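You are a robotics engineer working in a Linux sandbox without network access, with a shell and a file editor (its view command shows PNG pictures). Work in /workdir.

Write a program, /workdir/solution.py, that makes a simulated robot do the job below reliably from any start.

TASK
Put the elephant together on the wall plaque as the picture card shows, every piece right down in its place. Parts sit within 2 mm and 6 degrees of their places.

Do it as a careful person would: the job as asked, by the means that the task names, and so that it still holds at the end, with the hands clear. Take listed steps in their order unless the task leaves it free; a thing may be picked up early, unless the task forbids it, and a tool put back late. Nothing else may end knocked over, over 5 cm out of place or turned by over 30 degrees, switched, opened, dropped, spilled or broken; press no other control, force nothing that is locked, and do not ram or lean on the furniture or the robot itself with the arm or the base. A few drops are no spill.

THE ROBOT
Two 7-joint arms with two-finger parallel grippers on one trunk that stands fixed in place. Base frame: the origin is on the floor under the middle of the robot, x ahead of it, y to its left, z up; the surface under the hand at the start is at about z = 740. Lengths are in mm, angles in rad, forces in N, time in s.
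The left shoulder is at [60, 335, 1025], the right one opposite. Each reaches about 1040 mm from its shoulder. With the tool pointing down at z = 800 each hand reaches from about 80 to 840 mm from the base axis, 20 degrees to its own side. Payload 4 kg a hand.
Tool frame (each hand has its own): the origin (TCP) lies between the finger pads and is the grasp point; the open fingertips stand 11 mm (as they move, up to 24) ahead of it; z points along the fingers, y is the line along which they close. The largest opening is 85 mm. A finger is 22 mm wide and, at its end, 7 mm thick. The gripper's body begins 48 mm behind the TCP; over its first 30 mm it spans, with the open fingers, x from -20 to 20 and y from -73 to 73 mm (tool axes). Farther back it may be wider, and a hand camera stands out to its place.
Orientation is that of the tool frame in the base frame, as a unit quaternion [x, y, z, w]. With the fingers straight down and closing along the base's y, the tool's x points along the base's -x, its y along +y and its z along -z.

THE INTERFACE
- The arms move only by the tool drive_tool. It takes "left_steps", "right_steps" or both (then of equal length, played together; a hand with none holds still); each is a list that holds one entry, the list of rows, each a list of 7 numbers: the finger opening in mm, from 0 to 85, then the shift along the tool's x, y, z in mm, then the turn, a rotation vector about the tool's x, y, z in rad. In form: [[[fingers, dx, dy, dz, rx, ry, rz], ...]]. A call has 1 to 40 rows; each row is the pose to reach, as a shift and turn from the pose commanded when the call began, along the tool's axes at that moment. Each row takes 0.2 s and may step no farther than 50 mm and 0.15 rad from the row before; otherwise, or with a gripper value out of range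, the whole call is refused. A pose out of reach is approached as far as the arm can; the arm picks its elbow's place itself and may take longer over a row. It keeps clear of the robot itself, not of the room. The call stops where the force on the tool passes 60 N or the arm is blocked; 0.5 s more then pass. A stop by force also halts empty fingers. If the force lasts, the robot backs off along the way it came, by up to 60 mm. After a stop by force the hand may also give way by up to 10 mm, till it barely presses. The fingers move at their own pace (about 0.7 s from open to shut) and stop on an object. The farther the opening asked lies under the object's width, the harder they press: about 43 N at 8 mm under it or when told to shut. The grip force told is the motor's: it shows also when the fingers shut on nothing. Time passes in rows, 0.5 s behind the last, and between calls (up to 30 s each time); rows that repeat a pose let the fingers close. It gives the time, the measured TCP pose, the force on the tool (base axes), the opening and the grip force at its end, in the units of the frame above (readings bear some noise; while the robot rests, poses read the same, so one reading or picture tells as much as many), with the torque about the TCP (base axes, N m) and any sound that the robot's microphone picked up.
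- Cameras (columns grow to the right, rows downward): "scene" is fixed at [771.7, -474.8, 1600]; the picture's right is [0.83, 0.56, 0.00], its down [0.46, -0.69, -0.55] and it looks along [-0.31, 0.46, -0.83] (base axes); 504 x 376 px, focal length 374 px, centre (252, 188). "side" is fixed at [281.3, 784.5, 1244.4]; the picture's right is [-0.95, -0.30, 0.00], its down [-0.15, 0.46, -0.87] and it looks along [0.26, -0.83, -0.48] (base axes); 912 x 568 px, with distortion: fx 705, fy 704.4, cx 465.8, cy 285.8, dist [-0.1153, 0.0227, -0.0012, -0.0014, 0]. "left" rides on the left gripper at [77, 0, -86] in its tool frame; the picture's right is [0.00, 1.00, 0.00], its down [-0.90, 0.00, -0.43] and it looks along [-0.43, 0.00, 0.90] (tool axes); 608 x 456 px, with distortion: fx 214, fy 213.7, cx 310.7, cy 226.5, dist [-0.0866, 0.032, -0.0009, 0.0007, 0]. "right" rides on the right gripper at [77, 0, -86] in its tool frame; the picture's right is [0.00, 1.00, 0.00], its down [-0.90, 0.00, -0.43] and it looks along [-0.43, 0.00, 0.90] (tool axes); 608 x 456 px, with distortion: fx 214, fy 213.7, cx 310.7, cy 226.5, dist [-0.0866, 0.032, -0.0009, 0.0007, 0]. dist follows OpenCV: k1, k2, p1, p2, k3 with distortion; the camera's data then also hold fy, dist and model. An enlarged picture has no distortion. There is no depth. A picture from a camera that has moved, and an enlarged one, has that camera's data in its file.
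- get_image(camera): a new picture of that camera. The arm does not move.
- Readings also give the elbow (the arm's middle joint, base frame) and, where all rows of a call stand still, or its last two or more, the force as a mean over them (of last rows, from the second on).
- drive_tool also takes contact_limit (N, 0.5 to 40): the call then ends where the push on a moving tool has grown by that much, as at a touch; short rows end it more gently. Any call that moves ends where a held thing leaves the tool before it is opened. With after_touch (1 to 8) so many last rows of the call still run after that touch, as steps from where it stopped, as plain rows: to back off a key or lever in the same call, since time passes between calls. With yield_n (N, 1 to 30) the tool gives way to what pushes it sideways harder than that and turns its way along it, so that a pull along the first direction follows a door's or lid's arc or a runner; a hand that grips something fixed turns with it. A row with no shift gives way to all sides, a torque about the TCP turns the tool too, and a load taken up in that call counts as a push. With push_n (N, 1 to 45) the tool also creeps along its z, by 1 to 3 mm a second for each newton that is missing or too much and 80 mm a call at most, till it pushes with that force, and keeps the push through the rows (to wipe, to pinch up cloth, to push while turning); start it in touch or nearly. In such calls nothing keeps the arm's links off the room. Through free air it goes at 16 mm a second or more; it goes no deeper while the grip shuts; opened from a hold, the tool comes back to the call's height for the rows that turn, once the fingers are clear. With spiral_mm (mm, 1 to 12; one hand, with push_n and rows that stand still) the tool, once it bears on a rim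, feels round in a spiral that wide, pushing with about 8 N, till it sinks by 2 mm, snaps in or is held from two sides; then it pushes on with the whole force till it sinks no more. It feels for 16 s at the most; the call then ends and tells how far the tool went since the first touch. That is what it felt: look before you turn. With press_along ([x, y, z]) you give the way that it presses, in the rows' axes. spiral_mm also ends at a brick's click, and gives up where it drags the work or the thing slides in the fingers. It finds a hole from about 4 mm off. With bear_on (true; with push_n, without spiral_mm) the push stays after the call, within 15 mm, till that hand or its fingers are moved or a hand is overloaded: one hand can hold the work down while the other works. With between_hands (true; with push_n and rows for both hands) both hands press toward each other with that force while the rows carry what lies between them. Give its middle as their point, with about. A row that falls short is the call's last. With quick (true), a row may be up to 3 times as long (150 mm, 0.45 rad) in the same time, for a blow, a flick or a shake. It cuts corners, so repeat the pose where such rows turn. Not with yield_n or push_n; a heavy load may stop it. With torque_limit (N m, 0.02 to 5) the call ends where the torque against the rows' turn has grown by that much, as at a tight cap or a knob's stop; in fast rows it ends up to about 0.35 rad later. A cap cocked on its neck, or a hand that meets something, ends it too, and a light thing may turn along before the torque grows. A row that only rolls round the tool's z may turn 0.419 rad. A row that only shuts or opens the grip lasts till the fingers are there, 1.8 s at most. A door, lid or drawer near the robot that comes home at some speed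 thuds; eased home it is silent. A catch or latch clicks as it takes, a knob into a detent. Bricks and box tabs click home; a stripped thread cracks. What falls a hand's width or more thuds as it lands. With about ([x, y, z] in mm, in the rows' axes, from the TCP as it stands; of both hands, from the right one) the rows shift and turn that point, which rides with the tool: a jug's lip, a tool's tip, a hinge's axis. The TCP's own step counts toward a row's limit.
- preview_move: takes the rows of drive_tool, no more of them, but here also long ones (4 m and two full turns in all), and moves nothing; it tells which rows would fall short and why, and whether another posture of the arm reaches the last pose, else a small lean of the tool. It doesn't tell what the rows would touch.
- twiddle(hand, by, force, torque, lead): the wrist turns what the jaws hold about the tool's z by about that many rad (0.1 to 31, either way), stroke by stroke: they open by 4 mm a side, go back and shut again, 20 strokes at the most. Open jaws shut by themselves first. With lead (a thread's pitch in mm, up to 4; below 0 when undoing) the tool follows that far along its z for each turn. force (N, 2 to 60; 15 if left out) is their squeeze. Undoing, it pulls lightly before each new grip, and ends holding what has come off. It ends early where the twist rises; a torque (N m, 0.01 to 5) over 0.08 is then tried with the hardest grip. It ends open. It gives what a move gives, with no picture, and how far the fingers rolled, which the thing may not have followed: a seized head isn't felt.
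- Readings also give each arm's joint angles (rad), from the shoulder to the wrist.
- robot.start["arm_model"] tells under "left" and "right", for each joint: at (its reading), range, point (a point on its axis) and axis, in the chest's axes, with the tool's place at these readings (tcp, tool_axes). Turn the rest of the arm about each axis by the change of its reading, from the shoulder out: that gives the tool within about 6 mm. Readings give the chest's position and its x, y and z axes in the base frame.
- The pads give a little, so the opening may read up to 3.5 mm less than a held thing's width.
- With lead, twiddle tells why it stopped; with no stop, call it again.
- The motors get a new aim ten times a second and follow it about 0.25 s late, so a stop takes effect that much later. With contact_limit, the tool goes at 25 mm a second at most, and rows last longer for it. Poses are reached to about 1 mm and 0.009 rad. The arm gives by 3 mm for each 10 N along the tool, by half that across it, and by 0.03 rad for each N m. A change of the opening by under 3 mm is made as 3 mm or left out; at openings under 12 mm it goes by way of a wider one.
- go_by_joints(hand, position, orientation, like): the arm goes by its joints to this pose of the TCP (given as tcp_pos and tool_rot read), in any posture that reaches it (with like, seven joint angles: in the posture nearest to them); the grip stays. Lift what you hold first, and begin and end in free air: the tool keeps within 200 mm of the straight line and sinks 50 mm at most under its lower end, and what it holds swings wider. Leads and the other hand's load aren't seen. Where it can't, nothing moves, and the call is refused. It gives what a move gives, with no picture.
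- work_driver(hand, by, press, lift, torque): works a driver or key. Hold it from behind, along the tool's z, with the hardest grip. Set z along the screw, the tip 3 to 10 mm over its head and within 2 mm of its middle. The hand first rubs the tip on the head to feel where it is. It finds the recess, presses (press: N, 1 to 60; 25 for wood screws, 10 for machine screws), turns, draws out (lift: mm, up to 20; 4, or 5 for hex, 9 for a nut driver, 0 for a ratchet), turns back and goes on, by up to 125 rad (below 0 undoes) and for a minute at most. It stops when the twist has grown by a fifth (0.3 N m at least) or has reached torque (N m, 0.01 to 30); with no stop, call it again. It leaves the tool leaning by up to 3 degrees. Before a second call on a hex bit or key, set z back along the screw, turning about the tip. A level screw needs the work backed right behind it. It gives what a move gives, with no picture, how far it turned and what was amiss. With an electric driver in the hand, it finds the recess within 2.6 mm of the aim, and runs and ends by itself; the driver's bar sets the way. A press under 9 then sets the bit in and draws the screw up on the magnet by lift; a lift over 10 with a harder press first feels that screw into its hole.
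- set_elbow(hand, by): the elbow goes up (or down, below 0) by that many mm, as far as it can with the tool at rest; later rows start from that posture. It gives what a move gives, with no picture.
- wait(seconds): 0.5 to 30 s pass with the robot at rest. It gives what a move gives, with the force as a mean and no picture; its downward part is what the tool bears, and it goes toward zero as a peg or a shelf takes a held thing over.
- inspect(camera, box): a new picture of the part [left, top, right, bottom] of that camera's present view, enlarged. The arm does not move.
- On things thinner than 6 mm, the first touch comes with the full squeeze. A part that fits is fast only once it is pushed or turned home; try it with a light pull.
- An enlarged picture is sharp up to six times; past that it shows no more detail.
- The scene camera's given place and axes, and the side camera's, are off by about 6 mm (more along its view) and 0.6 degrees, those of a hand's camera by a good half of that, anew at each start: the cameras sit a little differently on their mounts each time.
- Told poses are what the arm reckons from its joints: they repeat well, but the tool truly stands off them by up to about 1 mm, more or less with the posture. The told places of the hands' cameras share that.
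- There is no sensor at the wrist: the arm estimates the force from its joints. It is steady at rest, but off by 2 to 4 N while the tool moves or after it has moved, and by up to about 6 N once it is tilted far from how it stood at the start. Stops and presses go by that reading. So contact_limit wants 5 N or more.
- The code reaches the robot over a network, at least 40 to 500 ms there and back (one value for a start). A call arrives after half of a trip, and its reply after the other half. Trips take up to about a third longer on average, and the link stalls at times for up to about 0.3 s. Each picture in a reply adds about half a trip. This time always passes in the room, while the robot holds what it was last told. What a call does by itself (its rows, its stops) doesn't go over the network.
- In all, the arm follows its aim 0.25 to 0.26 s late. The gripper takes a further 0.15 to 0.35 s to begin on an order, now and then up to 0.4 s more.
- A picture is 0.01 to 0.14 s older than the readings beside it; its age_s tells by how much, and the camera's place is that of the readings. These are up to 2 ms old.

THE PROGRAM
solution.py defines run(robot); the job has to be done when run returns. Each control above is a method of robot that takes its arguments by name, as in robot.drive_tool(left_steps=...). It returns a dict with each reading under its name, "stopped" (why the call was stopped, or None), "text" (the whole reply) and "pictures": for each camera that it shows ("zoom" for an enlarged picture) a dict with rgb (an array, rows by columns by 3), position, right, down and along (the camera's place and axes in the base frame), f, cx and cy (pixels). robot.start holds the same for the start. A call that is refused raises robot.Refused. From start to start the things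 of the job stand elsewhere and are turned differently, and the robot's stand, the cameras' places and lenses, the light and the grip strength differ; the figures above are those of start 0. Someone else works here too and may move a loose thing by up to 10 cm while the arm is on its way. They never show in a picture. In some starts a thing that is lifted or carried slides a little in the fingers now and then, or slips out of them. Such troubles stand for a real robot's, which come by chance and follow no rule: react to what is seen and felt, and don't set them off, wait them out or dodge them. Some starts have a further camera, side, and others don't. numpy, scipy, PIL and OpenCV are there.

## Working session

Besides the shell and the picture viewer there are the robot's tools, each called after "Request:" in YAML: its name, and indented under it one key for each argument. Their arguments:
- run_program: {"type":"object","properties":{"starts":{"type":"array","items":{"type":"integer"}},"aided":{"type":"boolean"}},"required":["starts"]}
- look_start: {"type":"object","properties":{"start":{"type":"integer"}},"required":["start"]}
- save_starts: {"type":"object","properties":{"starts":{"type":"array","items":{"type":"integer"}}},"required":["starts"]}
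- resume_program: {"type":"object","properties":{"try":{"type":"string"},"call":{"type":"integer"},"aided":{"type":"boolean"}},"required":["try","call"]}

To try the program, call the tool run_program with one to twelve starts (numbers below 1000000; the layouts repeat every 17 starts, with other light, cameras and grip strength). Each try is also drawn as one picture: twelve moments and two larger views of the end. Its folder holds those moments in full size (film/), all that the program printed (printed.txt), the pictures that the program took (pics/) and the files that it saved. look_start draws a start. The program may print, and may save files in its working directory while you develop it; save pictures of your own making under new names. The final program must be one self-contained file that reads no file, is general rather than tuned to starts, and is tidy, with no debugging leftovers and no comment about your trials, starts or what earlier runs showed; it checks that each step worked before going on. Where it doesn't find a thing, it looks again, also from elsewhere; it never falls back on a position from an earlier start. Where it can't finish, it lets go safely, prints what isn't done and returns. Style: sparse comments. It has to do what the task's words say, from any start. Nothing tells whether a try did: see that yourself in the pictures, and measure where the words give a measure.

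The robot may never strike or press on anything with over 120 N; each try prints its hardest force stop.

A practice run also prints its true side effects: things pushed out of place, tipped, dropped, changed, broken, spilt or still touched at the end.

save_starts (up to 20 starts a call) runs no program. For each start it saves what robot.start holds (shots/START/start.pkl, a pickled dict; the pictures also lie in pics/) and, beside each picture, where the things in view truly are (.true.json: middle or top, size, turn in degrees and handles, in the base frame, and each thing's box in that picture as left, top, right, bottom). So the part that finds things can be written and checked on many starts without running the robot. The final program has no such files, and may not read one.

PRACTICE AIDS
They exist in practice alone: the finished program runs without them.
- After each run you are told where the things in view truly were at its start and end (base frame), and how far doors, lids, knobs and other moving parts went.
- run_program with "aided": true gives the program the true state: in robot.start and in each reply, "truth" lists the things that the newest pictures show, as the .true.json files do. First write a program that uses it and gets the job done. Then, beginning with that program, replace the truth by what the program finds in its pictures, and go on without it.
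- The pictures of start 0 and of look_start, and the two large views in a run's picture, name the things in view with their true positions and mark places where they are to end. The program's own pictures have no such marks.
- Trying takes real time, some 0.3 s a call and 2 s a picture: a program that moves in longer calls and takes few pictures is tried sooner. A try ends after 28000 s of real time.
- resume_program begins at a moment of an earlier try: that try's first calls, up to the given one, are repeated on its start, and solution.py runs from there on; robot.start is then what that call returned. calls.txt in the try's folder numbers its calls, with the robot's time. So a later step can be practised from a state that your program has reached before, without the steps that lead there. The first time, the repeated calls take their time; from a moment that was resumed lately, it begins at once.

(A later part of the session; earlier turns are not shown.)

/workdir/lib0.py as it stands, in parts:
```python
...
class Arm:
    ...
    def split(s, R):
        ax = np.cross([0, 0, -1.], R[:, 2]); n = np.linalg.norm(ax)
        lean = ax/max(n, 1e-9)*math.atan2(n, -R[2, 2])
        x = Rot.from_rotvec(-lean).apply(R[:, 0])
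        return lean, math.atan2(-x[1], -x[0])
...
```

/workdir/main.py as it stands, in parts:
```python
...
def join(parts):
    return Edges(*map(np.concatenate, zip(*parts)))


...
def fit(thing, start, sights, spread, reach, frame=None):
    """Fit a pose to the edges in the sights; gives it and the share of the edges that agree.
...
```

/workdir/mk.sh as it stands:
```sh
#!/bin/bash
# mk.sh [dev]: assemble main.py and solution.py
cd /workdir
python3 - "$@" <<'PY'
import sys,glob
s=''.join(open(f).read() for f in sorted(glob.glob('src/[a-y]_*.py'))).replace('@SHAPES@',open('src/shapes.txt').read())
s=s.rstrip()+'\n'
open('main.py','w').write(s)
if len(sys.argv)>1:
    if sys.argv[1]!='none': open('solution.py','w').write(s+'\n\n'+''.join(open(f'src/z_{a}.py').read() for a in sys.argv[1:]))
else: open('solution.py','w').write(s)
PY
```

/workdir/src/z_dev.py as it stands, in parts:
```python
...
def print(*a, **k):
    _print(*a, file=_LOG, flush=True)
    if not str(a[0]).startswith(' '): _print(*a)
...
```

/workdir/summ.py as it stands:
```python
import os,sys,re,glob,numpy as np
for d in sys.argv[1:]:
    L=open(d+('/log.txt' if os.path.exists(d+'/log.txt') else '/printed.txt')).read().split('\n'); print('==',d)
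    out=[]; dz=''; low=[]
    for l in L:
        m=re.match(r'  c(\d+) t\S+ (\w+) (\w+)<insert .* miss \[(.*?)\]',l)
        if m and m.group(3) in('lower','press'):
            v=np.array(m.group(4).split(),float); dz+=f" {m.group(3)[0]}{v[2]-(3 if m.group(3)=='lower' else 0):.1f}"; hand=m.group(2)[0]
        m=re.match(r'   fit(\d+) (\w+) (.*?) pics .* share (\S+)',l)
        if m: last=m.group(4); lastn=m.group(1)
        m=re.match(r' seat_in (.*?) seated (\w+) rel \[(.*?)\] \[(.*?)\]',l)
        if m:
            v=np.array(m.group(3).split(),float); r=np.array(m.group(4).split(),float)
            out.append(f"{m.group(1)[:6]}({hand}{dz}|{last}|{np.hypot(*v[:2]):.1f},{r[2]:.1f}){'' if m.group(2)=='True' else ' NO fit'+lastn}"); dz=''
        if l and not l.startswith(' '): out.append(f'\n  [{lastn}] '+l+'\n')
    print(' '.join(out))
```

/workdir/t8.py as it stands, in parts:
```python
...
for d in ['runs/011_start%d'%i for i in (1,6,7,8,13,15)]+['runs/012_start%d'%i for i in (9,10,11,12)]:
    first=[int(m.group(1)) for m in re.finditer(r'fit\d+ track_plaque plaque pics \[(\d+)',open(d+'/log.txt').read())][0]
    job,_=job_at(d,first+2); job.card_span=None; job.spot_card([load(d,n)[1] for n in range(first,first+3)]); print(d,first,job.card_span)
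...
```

Request:
run_program:
  starts: [112,113,114,115,116,117,118,119,120,121,122,123]
  aided: true

```text
start 112: the program ran to its end; ended at 491 s after 267 calls; force stops 0; side effects: none; picture: runs/037_start112/film.png
truly, at the start (base frame, mm): body piece middle [463.0, 235.0, 760.0], turned -47.0 degrees; head piece middle [485.0, -144.0, 762.0], turned -44.0 degrees; trunk piece middle [490.0, -308.0, 754.0], turned 144.0 degrees; front leg piece middle [610.0, 336.0, 756.0], turned -10.0 degrees; hind leg piece middle [658.0, -177.0, 756.0], turned 127.0 degrees; tail piece middle [626.0, 223.0, 756.0], turned -125.0 degrees; ear piece middle [702.0, 271.0, 753.0], turned -119.0 degrees; saddle cloth piece middle [669.0, -253.0, 753.0], turned 5.0 degrees; mirror boss middle [773.0, -232.0, 757.0], turned -125.0 degrees; wall plaque middle [590.0, 40.0, 754.0], turned -90.0 degrees; cream project board middle [640.0, 40.0, 744.0], turned -90.0 degrees
truly, at the end (base frame, mm): body piece middle [607.0, 19.0, 768.0], turned -90.0 degrees; head piece middle [620.0, 89.0, 768.0], turned -90.0 degrees; trunk piece middle [620.0, 130.0, 762.0], turned -90.0 degrees; front leg piece middle [552.0, 52.0, 762.0], turned -90.0 degrees; hind leg piece middle [552.0, -20.0, 762.0], turned -90.0 degrees; tail piece middle [593.0, -46.0, 762.0], turned -90.0 degrees; ear piece middle [616.0, 73.0, 776.0], turned -90.0 degrees; saddle cloth piece middle [610.0, 16.0, 776.0], turned -90.0 degrees; mirror boss middle [604.0, 16.0, 780.0], turned -124.0 degrees
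The elephant is together.
calls 267 pics 96 cpu 28.094210705

start 113: the program ran to its end; ended at 511 s after 297 calls; force stops 0; side effects: none; picture: runs/037_start113/film.png
truly, at the start (base frame, mm): body piece middle [501.0, 285.0, 762.0], turned -156.0 degrees; head piece middle [503.0, -160.0, 762.0], turned 104.0 degrees; trunk piece middle [486.0, -246.0, 756.0], turned 104.0 degrees; front leg piece middle [604.0, 379.0, 756.0], turned -52.0 degrees; hind leg piece middle [615.0, -146.0, 756.0], turned 50.0 degrees; tail piece middle [693.0, 203.0, 756.0], turned -105.0 degrees; ear piece middle [743.0, 269.0, 753.0], turned -156.0 degrees; saddle cloth piece middle [634.0, -235.0, 753.0], turned -55.0 degrees; mirror boss middle [711.0, -228.0, 757.0], turned -109.0 degrees; wall plaque middle [590.0, 40.0, 754.0], turned -90.0 degrees; cream project board middle [640.0, 40.0, 744.0], turned -90.0 degrees
truly, at the end (base frame, mm): body piece middle [606.0, 19.0, 768.0], turned -90.0 degrees; head piece middle [620.0, 89.0, 768.0], turned -90.0 degrees; trunk piece middle [620.0, 130.0, 762.0], turned -90.0 degrees; front leg piece middle [552.0, 51.0, 762.0], turned -90.0 degrees; hind leg piece middle [553.0, -21.0, 762.0], turned -90.0 degrees; tail piece middle [593.0, -46.0, 762.0], turned -90.0 degrees; ear piece middle [616.0, 73.0, 776.0], turned -90.0 degrees; saddle cloth piece middle [610.0, 15.0, 776.0], turned -90.0 degrees; mirror boss middle [604.0, 14.0, 780.0], turned -108.0 degrees
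saddle cloth: it is not where it was; looking again
The elephant is together.
calls 297 pics 105 cpu 32.43857913

start 114: the program ran to its end; ended at 523 s after 280 calls; force stops 0; side effects: none; picture: runs/037_start114/film.png
truly, at the start (base frame, mm): body piece middle [553.0, 243.0, 762.0], turned 167.0 degrees; head piece middle [542.0, -190.0, 762.0], turned -38.0 degrees; trunk piece middle [604.0, -292.0, 756.0], turned -65.0 degrees; front leg piece middle [653.0, 324.0, 756.0], turned 164.0 degrees; hind leg piece middle [660.0, -212.0, 756.0], turned -124.0 degrees; tail piece middle [676.0, 173.0, 756.0], turned -125.0 degrees; ear piece middle [774.0, 216.0, 753.0], turned 170.0 degrees; saddle cloth piece middle [728.0, -335.0, 753.0], turned -3.0 degrees; mirror boss middle [757.0, -273.0, 757.0], turned -102.0 degrees; wall plaque middle [640.0, -10.0, 754.0], turned -90.0 degrees; cream project board middle [690.0, -10.0, 744.0], turned -90.0 degrees
truly, at the end (base frame, mm): body piece middle [657.0, -30.0, 768.0], turned -90.0 degrees; head piece middle [669.0, 39.0, 768.0], turned -90.0 degrees; trunk piece middle [670.0, 80.0, 762.0], turned -89.0 degrees; front leg piece middle [602.0, 2.0, 762.0], turned -90.0 degrees; hind leg piece middle [602.0, -70.0, 762.0], turned -90.0 degrees; tail piece middle [643.0, -96.0, 762.0], turned -91.0 degrees; ear piece middle [666.0, 23.0, 776.0], turned -90.0 degrees; saddle cloth piece middle [660.0, -34.0, 776.0], turned -90.0 degrees; mirror boss middle [655.0, -34.0, 780.0], turned -78.0 degrees
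The elephant is together.
calls 280 pics 96 cpu 27.054405386

start 115: the program ran to its end; ended at 528 s after 334 calls; force stops 0; side effects: none; picture: runs/037_start115/film.png
truly, at the start (base frame, mm): body piece middle [498.0, 247.0, 762.0], turned 92.0 degrees; head piece middle [500.0, -136.0, 762.0], turned -39.0 degrees; trunk piece middle [520.0, -285.0, 756.0], turned -143.0 degrees; front leg piece middle [610.0, 336.0, 756.0], turned -10.0 degrees; hind leg piece middle [615.0, -146.0, 756.0], turned 50.0 degrees; tail piece middle [633.0, 261.0, 756.0], turned -84.0 degrees; ear piece middle [739.0, 289.0, 753.0], turned 81.0 degrees; saddle cloth piece middle [611.0, -244.0, 753.0], turned 120.0 degrees; mirror boss middle [663.0, -326.0, 750.0], turned -175.0 degrees; wall plaque middle [590.0, 40.0, 754.0], turned -90.0 degrees; cream project board middle [640.0, 40.0, 744.0], turned -90.0 degrees
truly, at the end (base frame, mm): body piece middle [607.0, 19.0, 768.0], turned -90.0 degrees; head piece middle [620.0, 89.0, 768.0], turned -90.0 degrees; trunk piece middle [620.0, 130.0, 762.0], turned -90.0 degrees; front leg piece middle [552.0, 52.0, 762.0], turned -90.0 degrees; hind leg piece middle [552.0, -21.0, 762.0], turned -90.0 degrees; tail piece middle [593.0, -47.0, 762.0], turned -90.0 degrees; ear piece middle [616.0, 73.0, 776.0], turned -90.0 degrees; saddle cloth piece middle [610.0, 15.0, 776.0], turned -90.0 degrees; mirror boss middle [605.0, 15.0, 780.0], turned 117.0 degrees
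mirror boss: it is not where it was; looking again
The elephant is together.
calls 334 pics 111 cpu 40.009861298

start 116: the program ran to its end; ended at 466 s after 297 calls; force stops 0; side effects: none; picture: runs/037_start116/film.png
truly, at the start (base frame, mm): body piece middle [536.0, 257.0, 762.0], turned -70.0 degrees; head piece middle [530.0, -150.0, 762.0], turned -140.0 degrees; trunk piece middle [470.0, -283.0, 756.0], turned 82.0 degrees; front leg piece middle [610.0, 336.0, 756.0], turned -10.0 degrees; hind leg piece middle [615.0, -146.0, 756.0], turned 50.0 degrees; tail piece middle [712.0, 165.0, 756.0], turned -5.0 degrees; ear piece middle [750.0, 272.0, 753.0], turned 152.0 degrees; saddle cloth piece middle [663.0, -252.0, 753.0], turned 49.0 degrees; mirror boss middle [781.0, -180.0, 757.0], turned -127.0 degrees; wall plaque middle [590.0, 40.0, 754.0], turned -90.0 degrees; cream project board middle [640.0, 40.0, 744.0], turned -90.0 degrees
truly, at the end (base frame, mm): body piece middle [607.0, 19.0, 768.0], turned -90.0 degrees; head piece middle [619.0, 90.0, 768.0], turned -90.0 degrees; trunk piece middle [620.0, 130.0, 762.0], turned -90.0 degrees; front leg piece middle [552.0, 52.0, 762.0], turned -90.0 degrees; hind leg piece middle [552.0, -20.0, 762.0], turned -90.0 degrees; tail piece middle [592.0, -46.0, 762.0], turned -90.0 degrees; ear piece middle [615.0, 74.0, 776.0], turned -91.0 degrees; saddle cloth piece middle [609.0, 15.0, 776.0], turned -90.0 degrees; mirror boss middle [604.0, 15.0, 780.0], turned -127.0 degrees
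hind leg: it slipped out of the fingers; looking again
The elephant is together.
calls 297 pics 104 cpu 30.694729466

start 117: the program ran to its end; ended at 587 s after 291 calls; force stops 0; side effects: none; picture: runs/037_start117/film.png
truly, at the start (base frame, mm): body piece middle [586.0, 257.0, 762.0], turned -70.0 degrees; head piece middle [536.0, -172.0, 762.0], turned -139.0 degrees; trunk piece middle [568.0, -295.0, 756.0], turned -79.0 degrees; front leg piece middle [661.0, 373.0, 756.0], turned -159.0 degrees; hind leg piece middle [632.0, -138.0, 756.0], turned -17.0 degrees; tail piece middle [737.0, 211.0, 756.0], turned -7.0 degrees; ear piece middle [797.0, 320.0, 753.0], turned 125.0 degrees; saddle cloth piece middle [684.0, -235.0, 753.0], turned -55.0 degrees; mirror boss middle [793.0, -270.0, 757.0], turned 176.0 degrees; wall plaque middle [640.0, 40.0, 754.0], turned -90.0 degrees
truly, at the end (base frame, mm): body piece middle [657.0, 19.0, 768.0], turned -90.0 degrees; head piece middle [670.0, 89.0, 768.0], turned -90.0 degrees; trunk piece middle [670.0, 131.0, 762.0], turned -90.0 degrees; front leg piece middle [602.0, 51.0, 762.0], turned -90.0 degrees; hind leg piece middle [603.0, -21.0, 762.0], turned -90.0 degrees; tail piece middle [644.0, -47.0, 762.0], turned -90.0 degrees; ear piece middle [666.0, 73.0, 776.0], turned -90.0 degrees; saddle cloth piece middle [660.0, 15.0, 776.0], turned -90.0 degrees; mirror boss middle [655.0, 15.0, 780.0], turned 176.0 degrees
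The elephant is together.
calls 291 pics 103 cpu 28.721380403

start 118: the program ran to its end; ended at 626 s after 333 calls; force stops 0; side effects: none; picture: runs/037_start118/film.png
truly, at the start (base frame, mm): body piece middle [522.0, 314.0, 762.0], turned 16.0 degrees; head piece middle [530.0, -150.0, 762.0], turned -140.0 degrees; trunk piece middle [492.0, -306.0, 756.0], turned -155.0 degrees; front leg piece middle [610.0, 336.0, 756.0], turned -10.0 degrees; hind leg piece middle [615.0, -146.0, 756.0], turned 50.0 degrees; tail piece middle [626.0, 223.0, 756.0], turned -125.0 degrees; ear piece middle [724.0, 263.0, 753.0], turned 71.0 degrees; saddle cloth piece middle [634.0, -236.0, 753.0], turned -55.0 degrees; mirror boss middle [741.0, -196.0, 757.0], turned 50.0 degrees; wall plaque middle [590.0, 40.0, 754.0], turned -90.0 degrees; cream project board middle [640.0, 40.0, 744.0], turned -90.0 degrees
truly, at the end (base frame, mm): body piece middle [606.0, 19.0, 768.0], turned -90.0 degrees; head piece middle [619.0, 89.0, 768.0], turned -90.0 degrees; trunk piece middle [620.0, 131.0, 762.0], turned -90.0 degrees; front leg piece middle [552.0, 51.0, 762.0], turned -90.0 degrees; hind leg piece middle [552.0, -20.0, 762.0], turned -90.0 degrees; tail piece middle [593.0, -46.0, 762.0], turned -89.0 degrees; ear piece middle [615.0, 72.0, 776.0], turned -90.0 degrees; saddle cloth piece middle [609.0, 15.0, 776.0], turned -90.0 degrees; mirror boss middle [603.0, 14.0, 780.0], turned 51.0 degrees
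tail: it is not where it was; looking again
tail: it slipped out of the fingers; looking again
tail: it is not where it was; looking again
The elephant is together.
calls 333 pics 121 cpu 78.646739003

start 119: the program ran to its end; ended at 517 s after 276 calls; force stops 0; side effects: none; picture: runs/037_start119/film.png
truly, at the start (base frame, mm): body piece middle [468.0, 219.0, 761.0], turned 168.0 degrees; head piece middle [530.0, -150.0, 762.0], turned -140.0 degrees; trunk piece middle [480.0, -291.0, 756.0], turned 91.0 degrees; front leg piece middle [610.0, 336.0, 756.0], turned -10.0 degrees; hind leg piece middle [615.0, -146.0, 756.0], turned 50.0 degrees; tail piece middle [626.0, 223.0, 756.0], turned -125.0 degrees; ear piece middle [728.0, 249.0, 753.0], turned -44.0 degrees; saddle cloth piece middle [638.0, -299.0, 753.0], turned 149.0 degrees; mirror boss middle [762.0, -242.0, 757.0], turned 43.0 degrees; wall plaque middle [590.0, 40.0, 754.0], turned -90.0 degrees; cream project board middle [640.0, 40.0, 744.0], turned -90.0 degrees
truly, at the end (base frame, mm): body piece middle [607.0, 20.0, 768.0], turned -90.0 degrees; head piece middle [620.0, 90.0, 768.0], turned -90.0 degrees; trunk piece middle [621.0, 131.0, 762.0], turned -91.0 degrees; front leg piece middle [552.0, 52.0, 762.0], turned -90.0 degrees; hind leg piece middle [552.0, -20.0, 762.0], turned -90.0 degrees; tail piece middle [593.0, -46.0, 762.0], turned -91.0 degrees; ear piece middle [615.0, 74.0, 776.0], turned -90.0 degrees; saddle cloth piece middle [610.0, 16.0, 776.0], turned -90.0 degrees; mirror boss middle [604.0, 16.0, 780.0], turned 42.0 degrees
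The elephant is together.
calls 276 pics 96 cpu 27.560526062

start 120: the program ran to its end; ended at 684 s after 349 calls; force stops 0; side effects: none; picture: runs/037_start120/film.png
truly, at the start (base frame, mm): body piece middle [489.0, 318.0, 762.0], turned 108.0 degrees; head piece middle [523.0, -143.0, 762.0], turned 11.0 degrees; trunk piece middle [499.0, -290.0, 756.0], turned -80.0 degrees; front leg piece middle [610.0, 336.0, 756.0], turned -10.0 degrees; hind leg piece middle [658.0, -164.0, 756.0], turned -148.0 degrees; tail piece middle [667.0, 259.0, 756.0], turned -2.0 degrees; ear piece middle [744.0, 300.0, 753.0], turned -171.0 degrees; saddle cloth piece middle [621.0, -284.0, 753.0], turned -34.0 degrees; mirror boss middle [728.0, -195.0, 757.0], turned -54.0 degrees; wall plaque middle [590.0, 40.0, 754.0], turned -90.0 degrees; cream project board middle [640.0, 40.0, 744.0], turned -90.0 degrees
truly, at the end (base frame, mm): body piece middle [608.0, 20.0, 768.0], turned -90.0 degrees; head piece middle [620.0, 90.0, 768.0], turned -90.0 degrees; trunk piece middle [621.0, 131.0, 762.0], turned -89.0 degrees; front leg piece middle [552.0, 52.0, 762.0], turned -91.0 degrees; hind leg piece middle [553.0, -21.0, 762.0], turned -90.0 degrees; tail piece middle [594.0, -46.0, 762.0], turned -90.0 degrees; ear piece middle [616.0, 74.0, 776.0], turned -90.0 degrees; saddle cloth piece middle [611.0, 16.0, 776.0], turned -90.0 degrees; mirror boss middle [606.0, 16.0, 780.0], turned -54.0 degrees
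tail: it slipped out of the fingers; looking again
body: it slipped out of the fingers; looking again
The elephant is together.
calls 349 pics 115 cpu 62.499639597

start 121: the program ran to its end; ended at 476 s after 292 calls; force stops 0; side effects: none; picture: runs/037_start121/film.png
truly, at the start (base frame, mm): body piece middle [485.0, 335.0, 762.0], turned 125.0 degrees; head piece middle [519.0, -81.0, 762.0], turned -96.0 degrees; trunk piece middle [479.0, -258.0, 755.0], turned 109.0 degrees; front leg piece middle [610.0, 386.0, 756.0], turned -10.0 degrees; hind leg piece middle [596.0, -76.0, 756.0], turned -178.0 degrees; tail piece middle [617.0, 303.0, 756.0], turned -89.0 degrees; ear piece middle [723.0, 329.0, 753.0], turned 139.0 degrees; saddle cloth piece middle [677.0, -203.0, 753.0], turned -132.0 degrees; mirror boss middle [558.0, -233.0, 757.0], turned -93.0 degrees; wall plaque middle [590.0, 90.0, 754.0], turned -90.0 degrees; cream project board middle [640.0, 90.0, 744.0], turned -90.0 degrees
truly, at the end (base frame, mm): body piece middle [607.0, 69.0, 768.0], turned -90.0 degrees; head piece middle [619.0, 139.0, 768.0], turned -90.0 degrees; trunk piece middle [619.0, 180.0, 762.0], turned -90.0 degrees; front leg piece middle [552.0, 102.0, 762.0], turned -90.0 degrees; hind leg piece middle [552.0, 30.0, 762.0], turned -90.0 degrees; tail piece middle [592.0, 4.0, 762.0], turned -91.0 degrees; ear piece middle [615.0, 124.0, 776.0], turned -90.0 degrees; saddle cloth piece middle [610.0, 65.0, 776.0], turned -90.0 degrees; mirror boss middle [603.0, 65.0, 780.0], turned -93.0 degrees
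The elephant is together.
calls 292 pics 101 cpu 29.150489983

start 122: the program ran to its end; ended at 471 s after 298 calls; force stops 0; side effects: none; picture: runs/037_start122/film.png
truly, at the start (base frame, mm): body piece middle [505.0, 282.0, 762.0], turned -151.0 degrees; head piece middle [520.0, -171.0, 762.0], turned -163.0 degrees; trunk piece middle [488.0, -262.0, 756.0], turned 20.0 degrees; front leg piece middle [610.0, 336.0, 756.0], turned -10.0 degrees; hind leg piece middle [615.0, -146.0, 756.0], turned 50.0 degrees; tail piece middle [626.0, 223.0, 756.0], turned -125.0 degrees; ear piece middle [726.0, 308.0, 753.0], turned -163.0 degrees; saddle cloth piece middle [634.0, -235.0, 753.0], turned -55.0 degrees; mirror boss middle [753.0, -191.0, 757.0], turned -81.0 degrees; wall plaque middle [590.0, 40.0, 754.0], turned -90.0 degrees; cream project board middle [640.0, 40.0, 744.0], turned -90.0 degrees
truly, at the end (base frame, mm): body piece middle [607.0, 19.0, 768.0], turned -90.0 degrees; head piece middle [619.0, 89.0, 768.0], turned -90.0 degrees; trunk piece middle [620.0, 130.0, 762.0], turned -90.0 degrees; front leg piece middle [552.0, 51.0, 762.0], turned -90.0 degrees; hind leg piece middle [552.0, -21.0, 762.0], turned -90.0 degrees; tail piece middle [593.0, -46.0, 762.0], turned -90.0 degrees; ear piece middle [615.0, 73.0, 776.0], turned -90.0 degrees; saddle cloth piece middle [610.0, 14.0, 776.0], turned -90.0 degrees; mirror boss middle [605.0, 15.0, 780.0], turned -79.0 degrees
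trunk: it slipped out of the fingers; looking again
The elephant is together.
calls 298 pics 103 cpu 34.384816678

start 123: the program ran to its end; ended at 474 s after 300 calls; force stops 0; side effects: none; picture: runs/037_start123/film.png
truly, at the start (base frame, mm): body piece middle [518.0, 392.0, 762.0], turned -127.0 degrees; head piece middle [463.0, -119.0, 759.0], turned 84.0 degrees; trunk piece middle [516.0, -194.0, 756.0], turned 114.0 degrees; front leg piece middle [610.0, 436.0, 756.0], turned -10.0 degrees; hind leg piece middle [615.0, -46.0, 756.0], turned 50.0 degrees; tail piece middle [625.0, 323.0, 756.0], turned -125.0 degrees; ear piece middle [762.0, 364.0, 753.0], turned -127.0 degrees; saddle cloth piece middle [653.0, -206.0, 752.0], turned 105.0 degrees; mirror boss middle [776.0, -137.0, 757.0], turned -73.0 degrees; wall plaque middle [590.0, 140.0, 754.0], turned -90.0 degrees; cream project board middle [640.0, 140.0, 744.0], turned -90.0 degrees
truly, at the end (base frame, mm): body piece middle [606.0, 119.0, 768.0], turned -90.0 degrees; head piece middle [619.0, 190.0, 768.0], turned -90.0 degrees; trunk piece middle [620.0, 230.0, 762.0], turned -90.0 degrees; front leg piece middle [552.0, 152.0, 762.0], turned -90.0 degrees; hind leg piece middle [552.0, 79.0, 762.0], turned -90.0 degrees; tail piece middle [593.0, 53.0, 762.0], turned -90.0 degrees; ear piece middle [615.0, 174.0, 776.0], turned -90.0 degrees; saddle cloth piece middle [609.0, 114.0, 776.0], turned -90.0 degrees; mirror boss middle [604.0, 115.0, 780.0], turned -73.0 degrees; wall plaque middle [590.0, 140.0, 754.0], turned -90.0 degrees
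tail: it slipped out of the fingers; looking again
The elephant is together.
calls 300 pics 106 cpu 45.099091013
```

```bash
cd /workdir && python3 summ.py runs/037_start120 runs/037_start118 && grep -n "track_plaque" runs/037_start120/log.txt | awk '{print $1,$2,$7,$8,$9,$10,$11,$12,$13,$14,$15,$16,$17}' | awk 'NR%6==1' | cut -c1-110; ls runs/037_start120 | grep -v -E "^(fit|view)"; ls runs/037_start120/pics | head -5; ls runs/037_start120/film | head -30
```

```text
== runs/037_start120

  [109] tail: it slipped out of the fingers; looking again
 tail(l l-3.2 l0.3|0.96|0.7,0.2) trunk(r l-3.9 l2.7 p-1.3 p-0.8|0.87|0.4,0.6) head(r l-3.0 l0.5|0.99|0.3,0.1) 
  [440] body: it slipped out of the fingers; looking again
 body(l l-3.9 l0.4|0.99|0.1,-0.2) front (l l-3.5 l1.3 p-0.3 p-0.0|0.97|0.8,-0.7) hind l(r l-2.6 l0.1|0.93|0.5,-0.2) ear(l l-3.4 l8.1 p-8.3 p0.1|0.92|0.9,-0.2) saddle(r l-2.6 l7.8 p-8.0 p0.3|1.00|0.5,0.1) mirror(r l-3.4 l0.1|1.00|0.9,0.1) tail(r|0.97|0.4,0.1) trunk(r|0.85|0.4,0.4) front (r|0.98|0.8,-0.6) hind l(r|0.93|0.4,-0.2) ear(r|0.65|0.8,-0.2) mirror(r|1.00|0.9,0.1) 
  [670] The elephant is together.
 
  [670] calls 349 pics 115 cpu 62.499639597

== runs/037_start118

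  [109] tail: it is not where it was; looking again
 
  [229] tail: it slipped out of the fingers; looking again
 
  [398] tail: it is not where it was; looking again
 tail(r l12.9 l-3.0 l0.1|0.99|0.2,0.8) trunk(r l-3.6 l0.4|0.95|0.5,0.2) head(r l-3.2 l0.4|0.94|0.4,0.2) body(l l-3.4 l0.2|0.98|0.3,0.1) front (l l-3.8 l0.3|0.98|0.1,-0.3) hind l(r l-2.9 l0.6|0.95|0.5,-0.0) ear(l l-3.3 l0.4|0.91|1.0,-0.0) saddle(r l-3.5 l-0.1|1.00|0.3,0.1) mirror(r l-2.5 l0.1|1.00|1.0,0.1) tail(r|0.98|0.0,0.6) trunk(r|0.91|0.7,-0.1) front (r|0.99|0.2,-0.4) hind l(r|0.99|0.5,-0.1) ear(r|0.72|1.0,-0.2) mirror(r|0.98|1.1,0.1) 
  [871] The elephant is together.
 
  [871] calls 333 pics 121 cpu 78.646739003

calls.txt
film
film.png
log.txt
pics
printed.txt
solution.py
000_left.json
000_left.png
000_right.json
000_right.png
000_scene.json
00_0s.png
01_28s.png
02_53s.png
03_91s.png
04_122s.png
05_172s.png
06_222s.png
07_282s.png
08_351s.png
09_460s.png
10_568s.png
11_684s.png
```

```bash
cd /workdir && grep -n "track_plaque" runs/037_start120/log.txt | sed -e 's/ d \[.*//' -e 's/track_plaque plaque//' | awk 'NR%5==1' | cut -c1-110; grep -n -E "(lower|press)<insert|centre_up" runs/037_start120/log.txt | cut -c1-190 | tail -22
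```

```text
578:  c152 t331.3 right lower<insert n9 [10.0] at [619.5  90.1 792.7] miss [0.6 0.4 0. ] [ 0.2 -0.  -0. ] w4.5 j567 [-0.4  1.3 -1.2] o46/54.5 F[-0.4, -2.6, -0.4]
585:  c156 t336.1 right lower<insert n5 [7.0] at [619.1  89.2 783.3] miss [ 0.  -0.3  3.5] [-0.1  0.  -0.1] w4.5 j567 [-0.4  1.3 -1.2] o46/54.5 F[-2.8, -2.0, 3.6]
738:  c201 t431.8 left lower<insert n9 [10.0] at [606.9  18.1 791.5] miss [ 0.1  0.2 -0.9] [ 0.1 -0.2 -0.1] w2.1 j567 [0.5 1.1 0.8] o49/58.3 F[-0.1, -0.1, 0.2]
745:  c205 t436.4 left lower<insert n5 [7.0] at [607.   17.4 782.6] miss [ 0.3 -0.3  3.4] [ 0.  -0.   0.3] w2.1 j567 [0.5 1.1 0.8] o49/58.3 F[-1.1, 0.6, 6.1]
782:  c225 t469.9 left lower<insert n8 [10.0] at [550.9  51.  795.5] miss [-0.3  0.1 -0.5] [-0.2 -0.  -0.2] w0.5 j567 [0.8 1.1 2.1] o15/24.1 F[-0.6, 0.1, -2.0]
789:  c229 t474.8 left lower<insert n5 [7.0] at [550.5  50.7 787.4] miss [-0.4 -0.4  4.3] [0.2 0.  0.4] w0.5 j567 [0.8 1.1 2.1] o15/24.1 F[-0.6, 0.6, 0.0] stopped in row 5 (left hand): the f
790:  c230 t478.0 left press<insert n12 [15] at [550.8  50.5 787.1] miss [ 0.3 -0.2 -0.3] [-0.1  0.3 -0.1] w0.5 j567 [0.8 1.1 2.1] o15/24.1 F[-3.8, 1.9, 14.9]
791:  c231 t479.9 left press<insert n5 [3] at [550.8  50.7 787.3] miss [ 0.2  0.1 -0. ] [ 0.1  0.  -0.1] w0.5 j567 [0.8 1.1 2.1] o15/24.1 F[-1.2, -1.3, 2.1]
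829:  c252 t519.9 right lower<insert n9 [10.0] at [546.5 -23.4 798.6] miss [0.2 0.5 0.4] [-0.1  0.1  0.1] w3.4 j567 [-0.2  0.9 -0.1] o16/24.4 F[-2.0, -0.2, 0.1]
836:  c256 t524.6 right lower<insert n5 [7.0] at [546.2 -24.5 788.3] miss [-0.1 -0.5  3.1] [-0.1 -0.1  0.1] w3.4 j567 [-0.2  0.9 -0.1] o16/24.4 F[-3.7, -0.4, 5.8]
883:  c277 t562.9 left lower<insert n3 [10.0] at [615.1  71.9 811. ] miss [-0.5 -0.4 -0.4] [ 0.3 -0.  -0.2] w3.7 j567 [ 0.1  1.1 -0.6] o21/29.9 F[-0.1, -0.9, -0.6]
890:  c281 t567.8 left lower<insert n6 [7.0] at [616.2  72.1 805.1] miss [ 0.6 -0.5 11.1] [-0.4  0.2  0.3] w3.7 j567 [ 0.1  1.  -0.6] o21/29.9 F[-0.6, 0.1, -1.8] stopped in row 5 (left hand)
891:  c282 t571.1 left press<insert n12 [15] at [616.7  71.9 796.8] miss [ 0.5 -0.2 -8.3] [ 0.1  0.2 -0.2] w3.7 j567 [ 0.1  1.  -0.6] o21/29.9 F[-5.0, 1.1, 13.5]
892:  c283 t572.9 left press<insert n5 [3] at [616.8  71.9 796.9] miss [0.1 0.  0.1] [ 0.  -0.1  0.1] w3.7 j567 [ 0.1  1.  -0.6] o21/29.9 F[-0.8, -1.0, 2.8]
893:  c284 t574.3 left centre_up<insert n3  at [616.6  72.1 796.9] miss [ 1.5 -0.8  0.1] [-0.1  0.   0.2] w3.7 j567 [ 0.1  1.  -0.6] o21/29.9 F[0.6, -2.4, 2.3]
894:  c285 t575.8 left centre_up<insert n3  at [615.1  73.3 797.4] miss [ 1.  -0.1  0.5] [0.  0.  0.1] w3.7 j567 [ 0.1  1.  -0.6] o21/29.9 F[0.8, -2.2, 2.0]
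932:  c306 t613.9 right lower<insert n3 [10.0] at [613.3  14.8 809.7] miss [ 1.  -0.6  0.4] [ 0.3 -0.2  0.2] w3.7 j567 [-0.4  1.2 -0.4] o43/51.6 F[-0.6, 0.5, -0.9]
939:  c310 t618.6 right lower<insert n6 [7.0] at [612.6  15.4 802.7] miss [ 0.1  0.1 10.8] [ 0.1  0.3 -0.1] w3.7 j567 [-0.3  1.2 -0.4] o43/51.6 F[-2.3, -0.6, -0.3] stopped in row 5 (right ha
940:  c311 t621.9 right press<insert n12 [15] at [612.8  15.9 794.7] miss [ 0.2  0.5 -8. ] [0.1 0.2 0. ] w3.7 j567 [-0.3  1.1 -0.4] o43/51.6 F[-7.9, -4.4, 14.8]
941:  c312 t623.7 right press<insert n5 [3] at [612.9  15.8 795. ] miss [ 0.1 -0.1  0.3] [-0.2 -0.5 -0. ] w3.7 j567 [-0.3  1.2 -0.4] o43/51.6 F[-2.5, -0.8, 3.2]
977:  c331 t653.6 right lower<insert n3 [10.0] at [606.1  15.6 821.7] miss [-0.1 -0.8 -0.4] [-0.3 -0.1 -0. ] w2.9 j567 [-0.2  1.2  0.3] o11/19.7 F[-0.6, 0.3, 2.0]
984:  c335 t658.5 right lower<insert n6 [7.0] at [606.3  16.4 808. ] miss [0.3 0.1 3.1] [ 0.2  0.2 -0.1] w2.9 j567 [-0.2  1.2  0.3] o11/19.7 F[-3.2, -0.5, 6.4]
```

View /workdir/runs/037_start120/film.png

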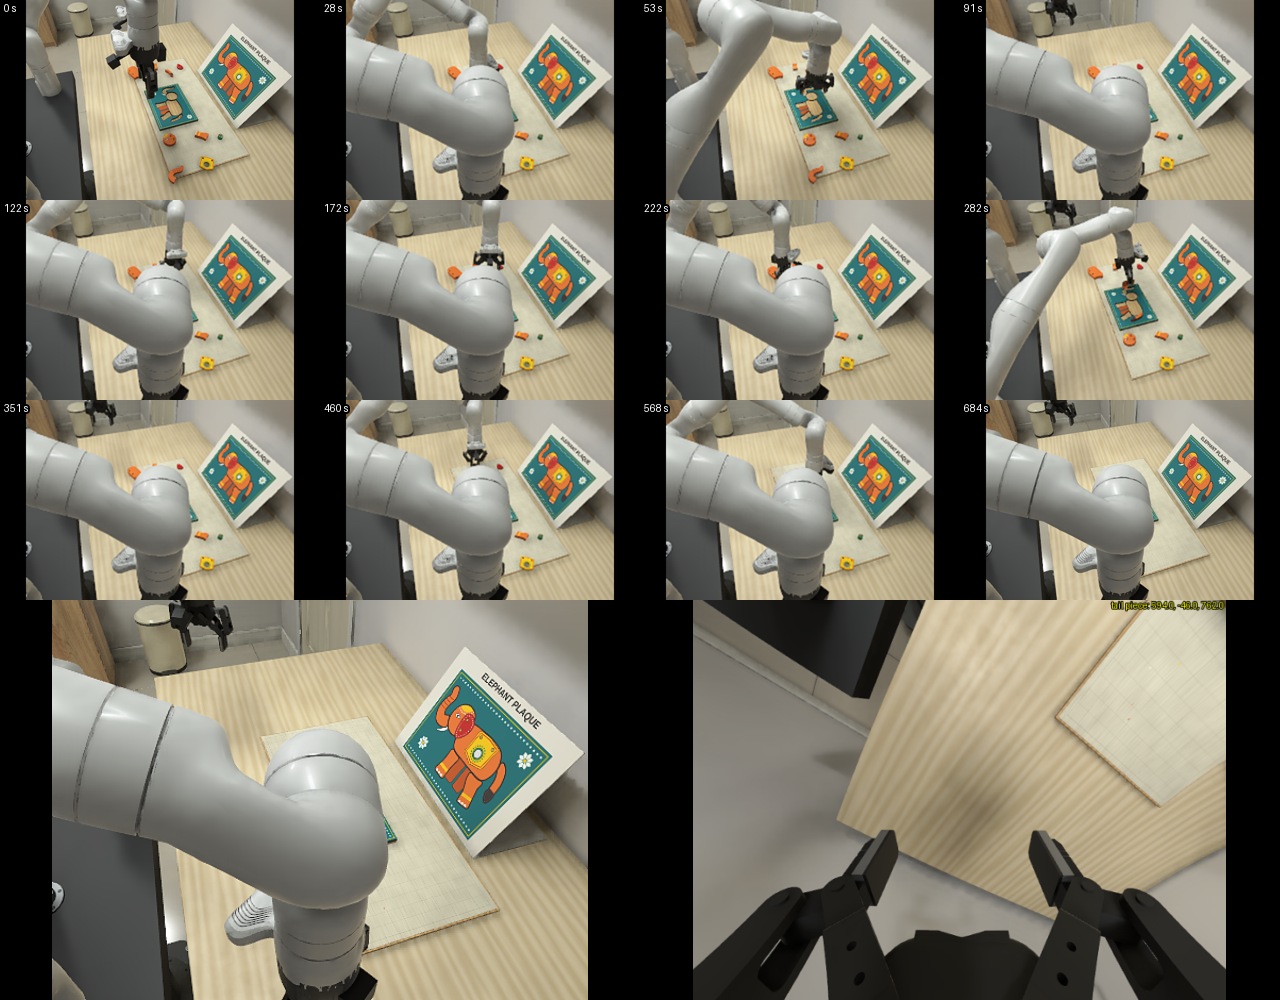

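```bash
cd /workdir && python3 - <<'E'
import re
L=open('runs/037_start120/log.txt').read().split('\n')
hand={}
for l in L:
    m=re.match(r'   pic(\d+) (\w+)',l)
    if m: hand[m.group(1)]=m.group(2)
    m=re.match(r'   fit(\d+) (\S+) plaque pics \[(\d+)\] share (\S+) -> \[(.*?)\] yaw (\S+)',l)
    if m: 
        k=m.group(3)
        if hand.get('last')!=k: print(k,hand[k][0],m.group(2)[:5],m.group(4),' '.join(m.group(5).split()),m.group(6),end=' | ')
        hand['last']=k
    if l.startswith(' calibrate'): print('\n',l[:200])
E
```

```text
1 l spot_ 0.29 593. 38. 755.2 89.3 | 2 l calib 0.98 590.3 35.5 759.7 -89.9 | 3 l calib 0.97 589.1 36. 759.6 -89.9 | 4 l calib 0.98 594.9 39.1 760.3 -89.9 | 5 l calib 0.96 592. 43.3 759.9 -89.9 | 
  calibrate left mount [ 76.45   3.9  -86.71] [-0.28 -0.05  0.01] offset [0. 0. 0.] plaque [590.6  39.7 760.4] yaw -89.9 tilt 0.0 cpu 0.6
6 r calib 0.99 587.4 39.7 761.8 -90.3 | 7 r calib 0.99 588.2 39.3 762.4 -90.3 | 8 r calib 0.99 589.3 42.1 762.6 -90.3 | 9 r calib 0.99 592.2 41.6 762.5 -90.4 | 
  calibrate right mount [ 76.29   0.93 -83.49] [-0.35  0.09 -0.2 ] offset [0.   0.   0.67] plaque [590.6  39.7 760.4] yaw -89.9 tilt 0.0 cpu 0.7
10 r best_ 0.99 590.3 40.1 760.6 -90.1 | 16 l best_ 0.99 590.4 39.7 760.7 -90.0 | 29 l best_ 0.89 590.5 40. 760.5 -89.9 | 31 l best_ 0.95 590.4 39.9 760.8 -89.9 | 33 l best_ 0.98 590.7 40. 760.7 -89.9 | 34 l best_ 0.98 590.3 40. 760.4 -89.9 | 38 r best_ 0.88 589.9 40.1 760.4 -90.1 | 40 r best_ 0.92 589.9 40. 760.4 -90.1 | 42 r best_ 0.84 590.5 40.3 760.4 -90.1 | 43 r best_ 0.99 590.5 40.2 760.5 -90.1 | 47 r best_ 0.99 590.5 40.5 760.5 -90.1 | 49 r best_ 0.92 590.7 40.4 760.6 -90.1 | 51 r best_ 0.99 590.5 40.4 761. -90.2 | 52 r best_ 0.99 590.6 40.3 760.7 -90.1 | 55 l best_ 0.99 591.2 40.1 760.5 -90.0 | 62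 l best_ 0.91 591. 40.2 760.9 -89.9 | 64 l best_ 0.83 590.8 40. 760.7 -89.9 | 66 l best_ 0.99 590.8 40. 760.6 -89.9 | 67 l best_ 1.00 590.7 40.2 761.1 -89.9 | 71 l best_ 0.94 591.1 40.2 760.6 -89.9 | 73 l best_ 0.93 590.8 40.4 760.6 -89.9 | 75 l best_ 0.98 591.3 40.2 760.8 -90.0 | 76 l best_ 0.91 591.3 40.3 760.7 -89.9 | 80 r best_ 0.94 591.1 40.6 760.7 -90.2 | 82 r best_ 0.95 591.2 40.5 760.8 -90.2 | 84 r best_ 1.00 591.1 40.5 760.8 -90.1 | 85 r best_ 1.00 590.9 40.5 760.8 -90.0 | 89 l best_ 0.86 591.2 39.8 760.7 -89.9 | 91 l best_ 0.85 591.2 40.1 760.8 -89.9 | 93 l best_ 0.95 591.5 40. 761. -89.9 | 94 l best_ 0.93 591.2 39.8 761.1 -89.9 | 98 r best_ 0.89 591.1 40.6 760.6 -90.1 | 100 r best_ 0.87 591.3 40.5 760.7 -90.2 | 102 r best_ 0.91 591.4 40.4 760.7 -90.1 | 103 r best_ 0.99 591.6 40.5 760.8 -90.1 | 107 r best_ 1.00 591.5 40.7 760.7 -90.1 | 109 r best_ 1.00 591.3 40.6 760.5 -90.2 | 111 r best_ 1.00 591.3 40.6 760.5 -90.2 | 112 r best_ 0.99 591.5 40.4 760.7 -90.1 | 113 r best_ 0.99 591.6 40.5 760.7 -90.1 | 114 r best_ 0.99 591.8 40.5 760.8 -90.1 | 115 r best_ 0.99 591.7 40.3 760.4 -90.2 | 
```

```bash
cd /workdir && ./mk.sh && awk 'length>100' solution.py | wc -l && python3 - <<'E'
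import ast,re,collections
s=open('solution.py').read(); t=ast.parse(s)
names=collections.Counter(re.findall(r'[A-Za-z_]\w*',s))
defs=[]
for n in ast.walk(t):
    if isinstance(n,(ast.FunctionDef,ast.ClassDef)): defs.append(n.name)
    if isinstance(n,ast.Name) and isinstance(n.ctx,ast.Store): defs.append(n.id)
    if isinstance(n,ast.Attribute) and isinstance(n.ctx,ast.Store): defs.append(n.attr)
    if isinstance(n,(ast.Import,ast.ImportFrom)): defs+= [a.asname or a.name for a in n.names]
    if isinstance(n,ast.arg): defs.append(n.arg)
print('used once:',sorted({d for d in defs if names[d]<2}))
print([w for w in ('open(','truth','pickle','imwrite','DEV','time.sleep','start 0','trial') if w in s])
print([l.strip() for l in s.split('\n') if '#' in l and '-----' not in l])
E
sed -n 18,32p solution.py | cut -c1-110; md5sum solution.py
```

```text
0
used once: []
[]
["# Outlines and paint of the finished elephant: x,y from the middle of the plaque's face.", "BOARD_Z, BOARD_X, BOARD_Y = -12.0, (-340, 340), (-115, 215)  # from the plaque's face", 'BOARD_TINT = (1, 0.935, 0.825)  # red, green and blue as the colour tests expect them', 'DOT_RING = 13.5  # green dots round the socket of the boss', 'LEAN = 1.03  # how far the hand can lean close over the board', 'EASY_POSTURE = [-0.3, 0.4, -0.3, 1.6, 0.2, 1.2, 2.3]  # elbow up, no joint near its end', "# Points on boundaries of a thing's own colour: place, direction along and out, and the width of", '# the mark that they belong to.', "# Pitch, height of the fingertips' middle, how far they reach past the point, and cost.", '# The fingertips stay so high that the piece meets the board first when it is leant.', '# A view, with masks of the gripper and of things that have the sought colour, and what is about.', '# Sharpen on the part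 of the inner colour that light and shade outside cannot change.', '# A hand that is not bent down from the forearm would make the wrist flip over.', '# It is leant over so far that it will settle on its back.', '# The arms measure a little differently and could hand the task to and fro.']
from scipy.spatial.transform import Rotation

# Outlines and paint of the finished elephant: x,y from the middle of the plaque's face.
SHAPES = {
    "tail": """
        73.7,32.7 72.9,32.2 72.2,31.4 71.9,30.5 71.8,29.5 73.7,24.9 75.1,20.3 75.9,19 78.7,16.3
        81.1,12.5 84.1,6.4 85.3,2.6 87.1,-7.8 87.7,-10.2 86.9,-15.1 87,-16.9 87.5,-18.5
        88.7,-20.7 89.9,-22.6 93.5,-26.5 95.9,-28.2 97,-28.3 97.9,-28.2 98.8,-27.7 99.5,-26.9
        100.3,-24.8 101.1,-20.1 101.3,-15.9 100.7,-12.7 99,-8.5 98.8,-5.8 97.7,2.9 96.9,6.8
        95.7,10.4 93.4,15.7 91.4,19.7 89.4,22.9 86.3,26.8 83.2,29.3 80.3,30.9 75.9,32.7
        74.7,32.9""",
    "trunk": """
        -106.8,63.7 -108,62.8 -109.1,61.7 -109.9,60.2 -110.2,58.7 -110.2,57.5 -110,56
        -106.6,49.3 -106,47.1 -106.5,45.4 -109.3,38.9 -110.3,35.8 -111.4,29.2 -112,23
        -111.9,19.4 -111.2,15.2 -110.4,12.6 -108.4,8 -105.9,4 -104,1.7 -102.3,-0.2 -98.7,-2.9
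e4b1071356abbf2ba5c900bfb48050f3  solution.py
```

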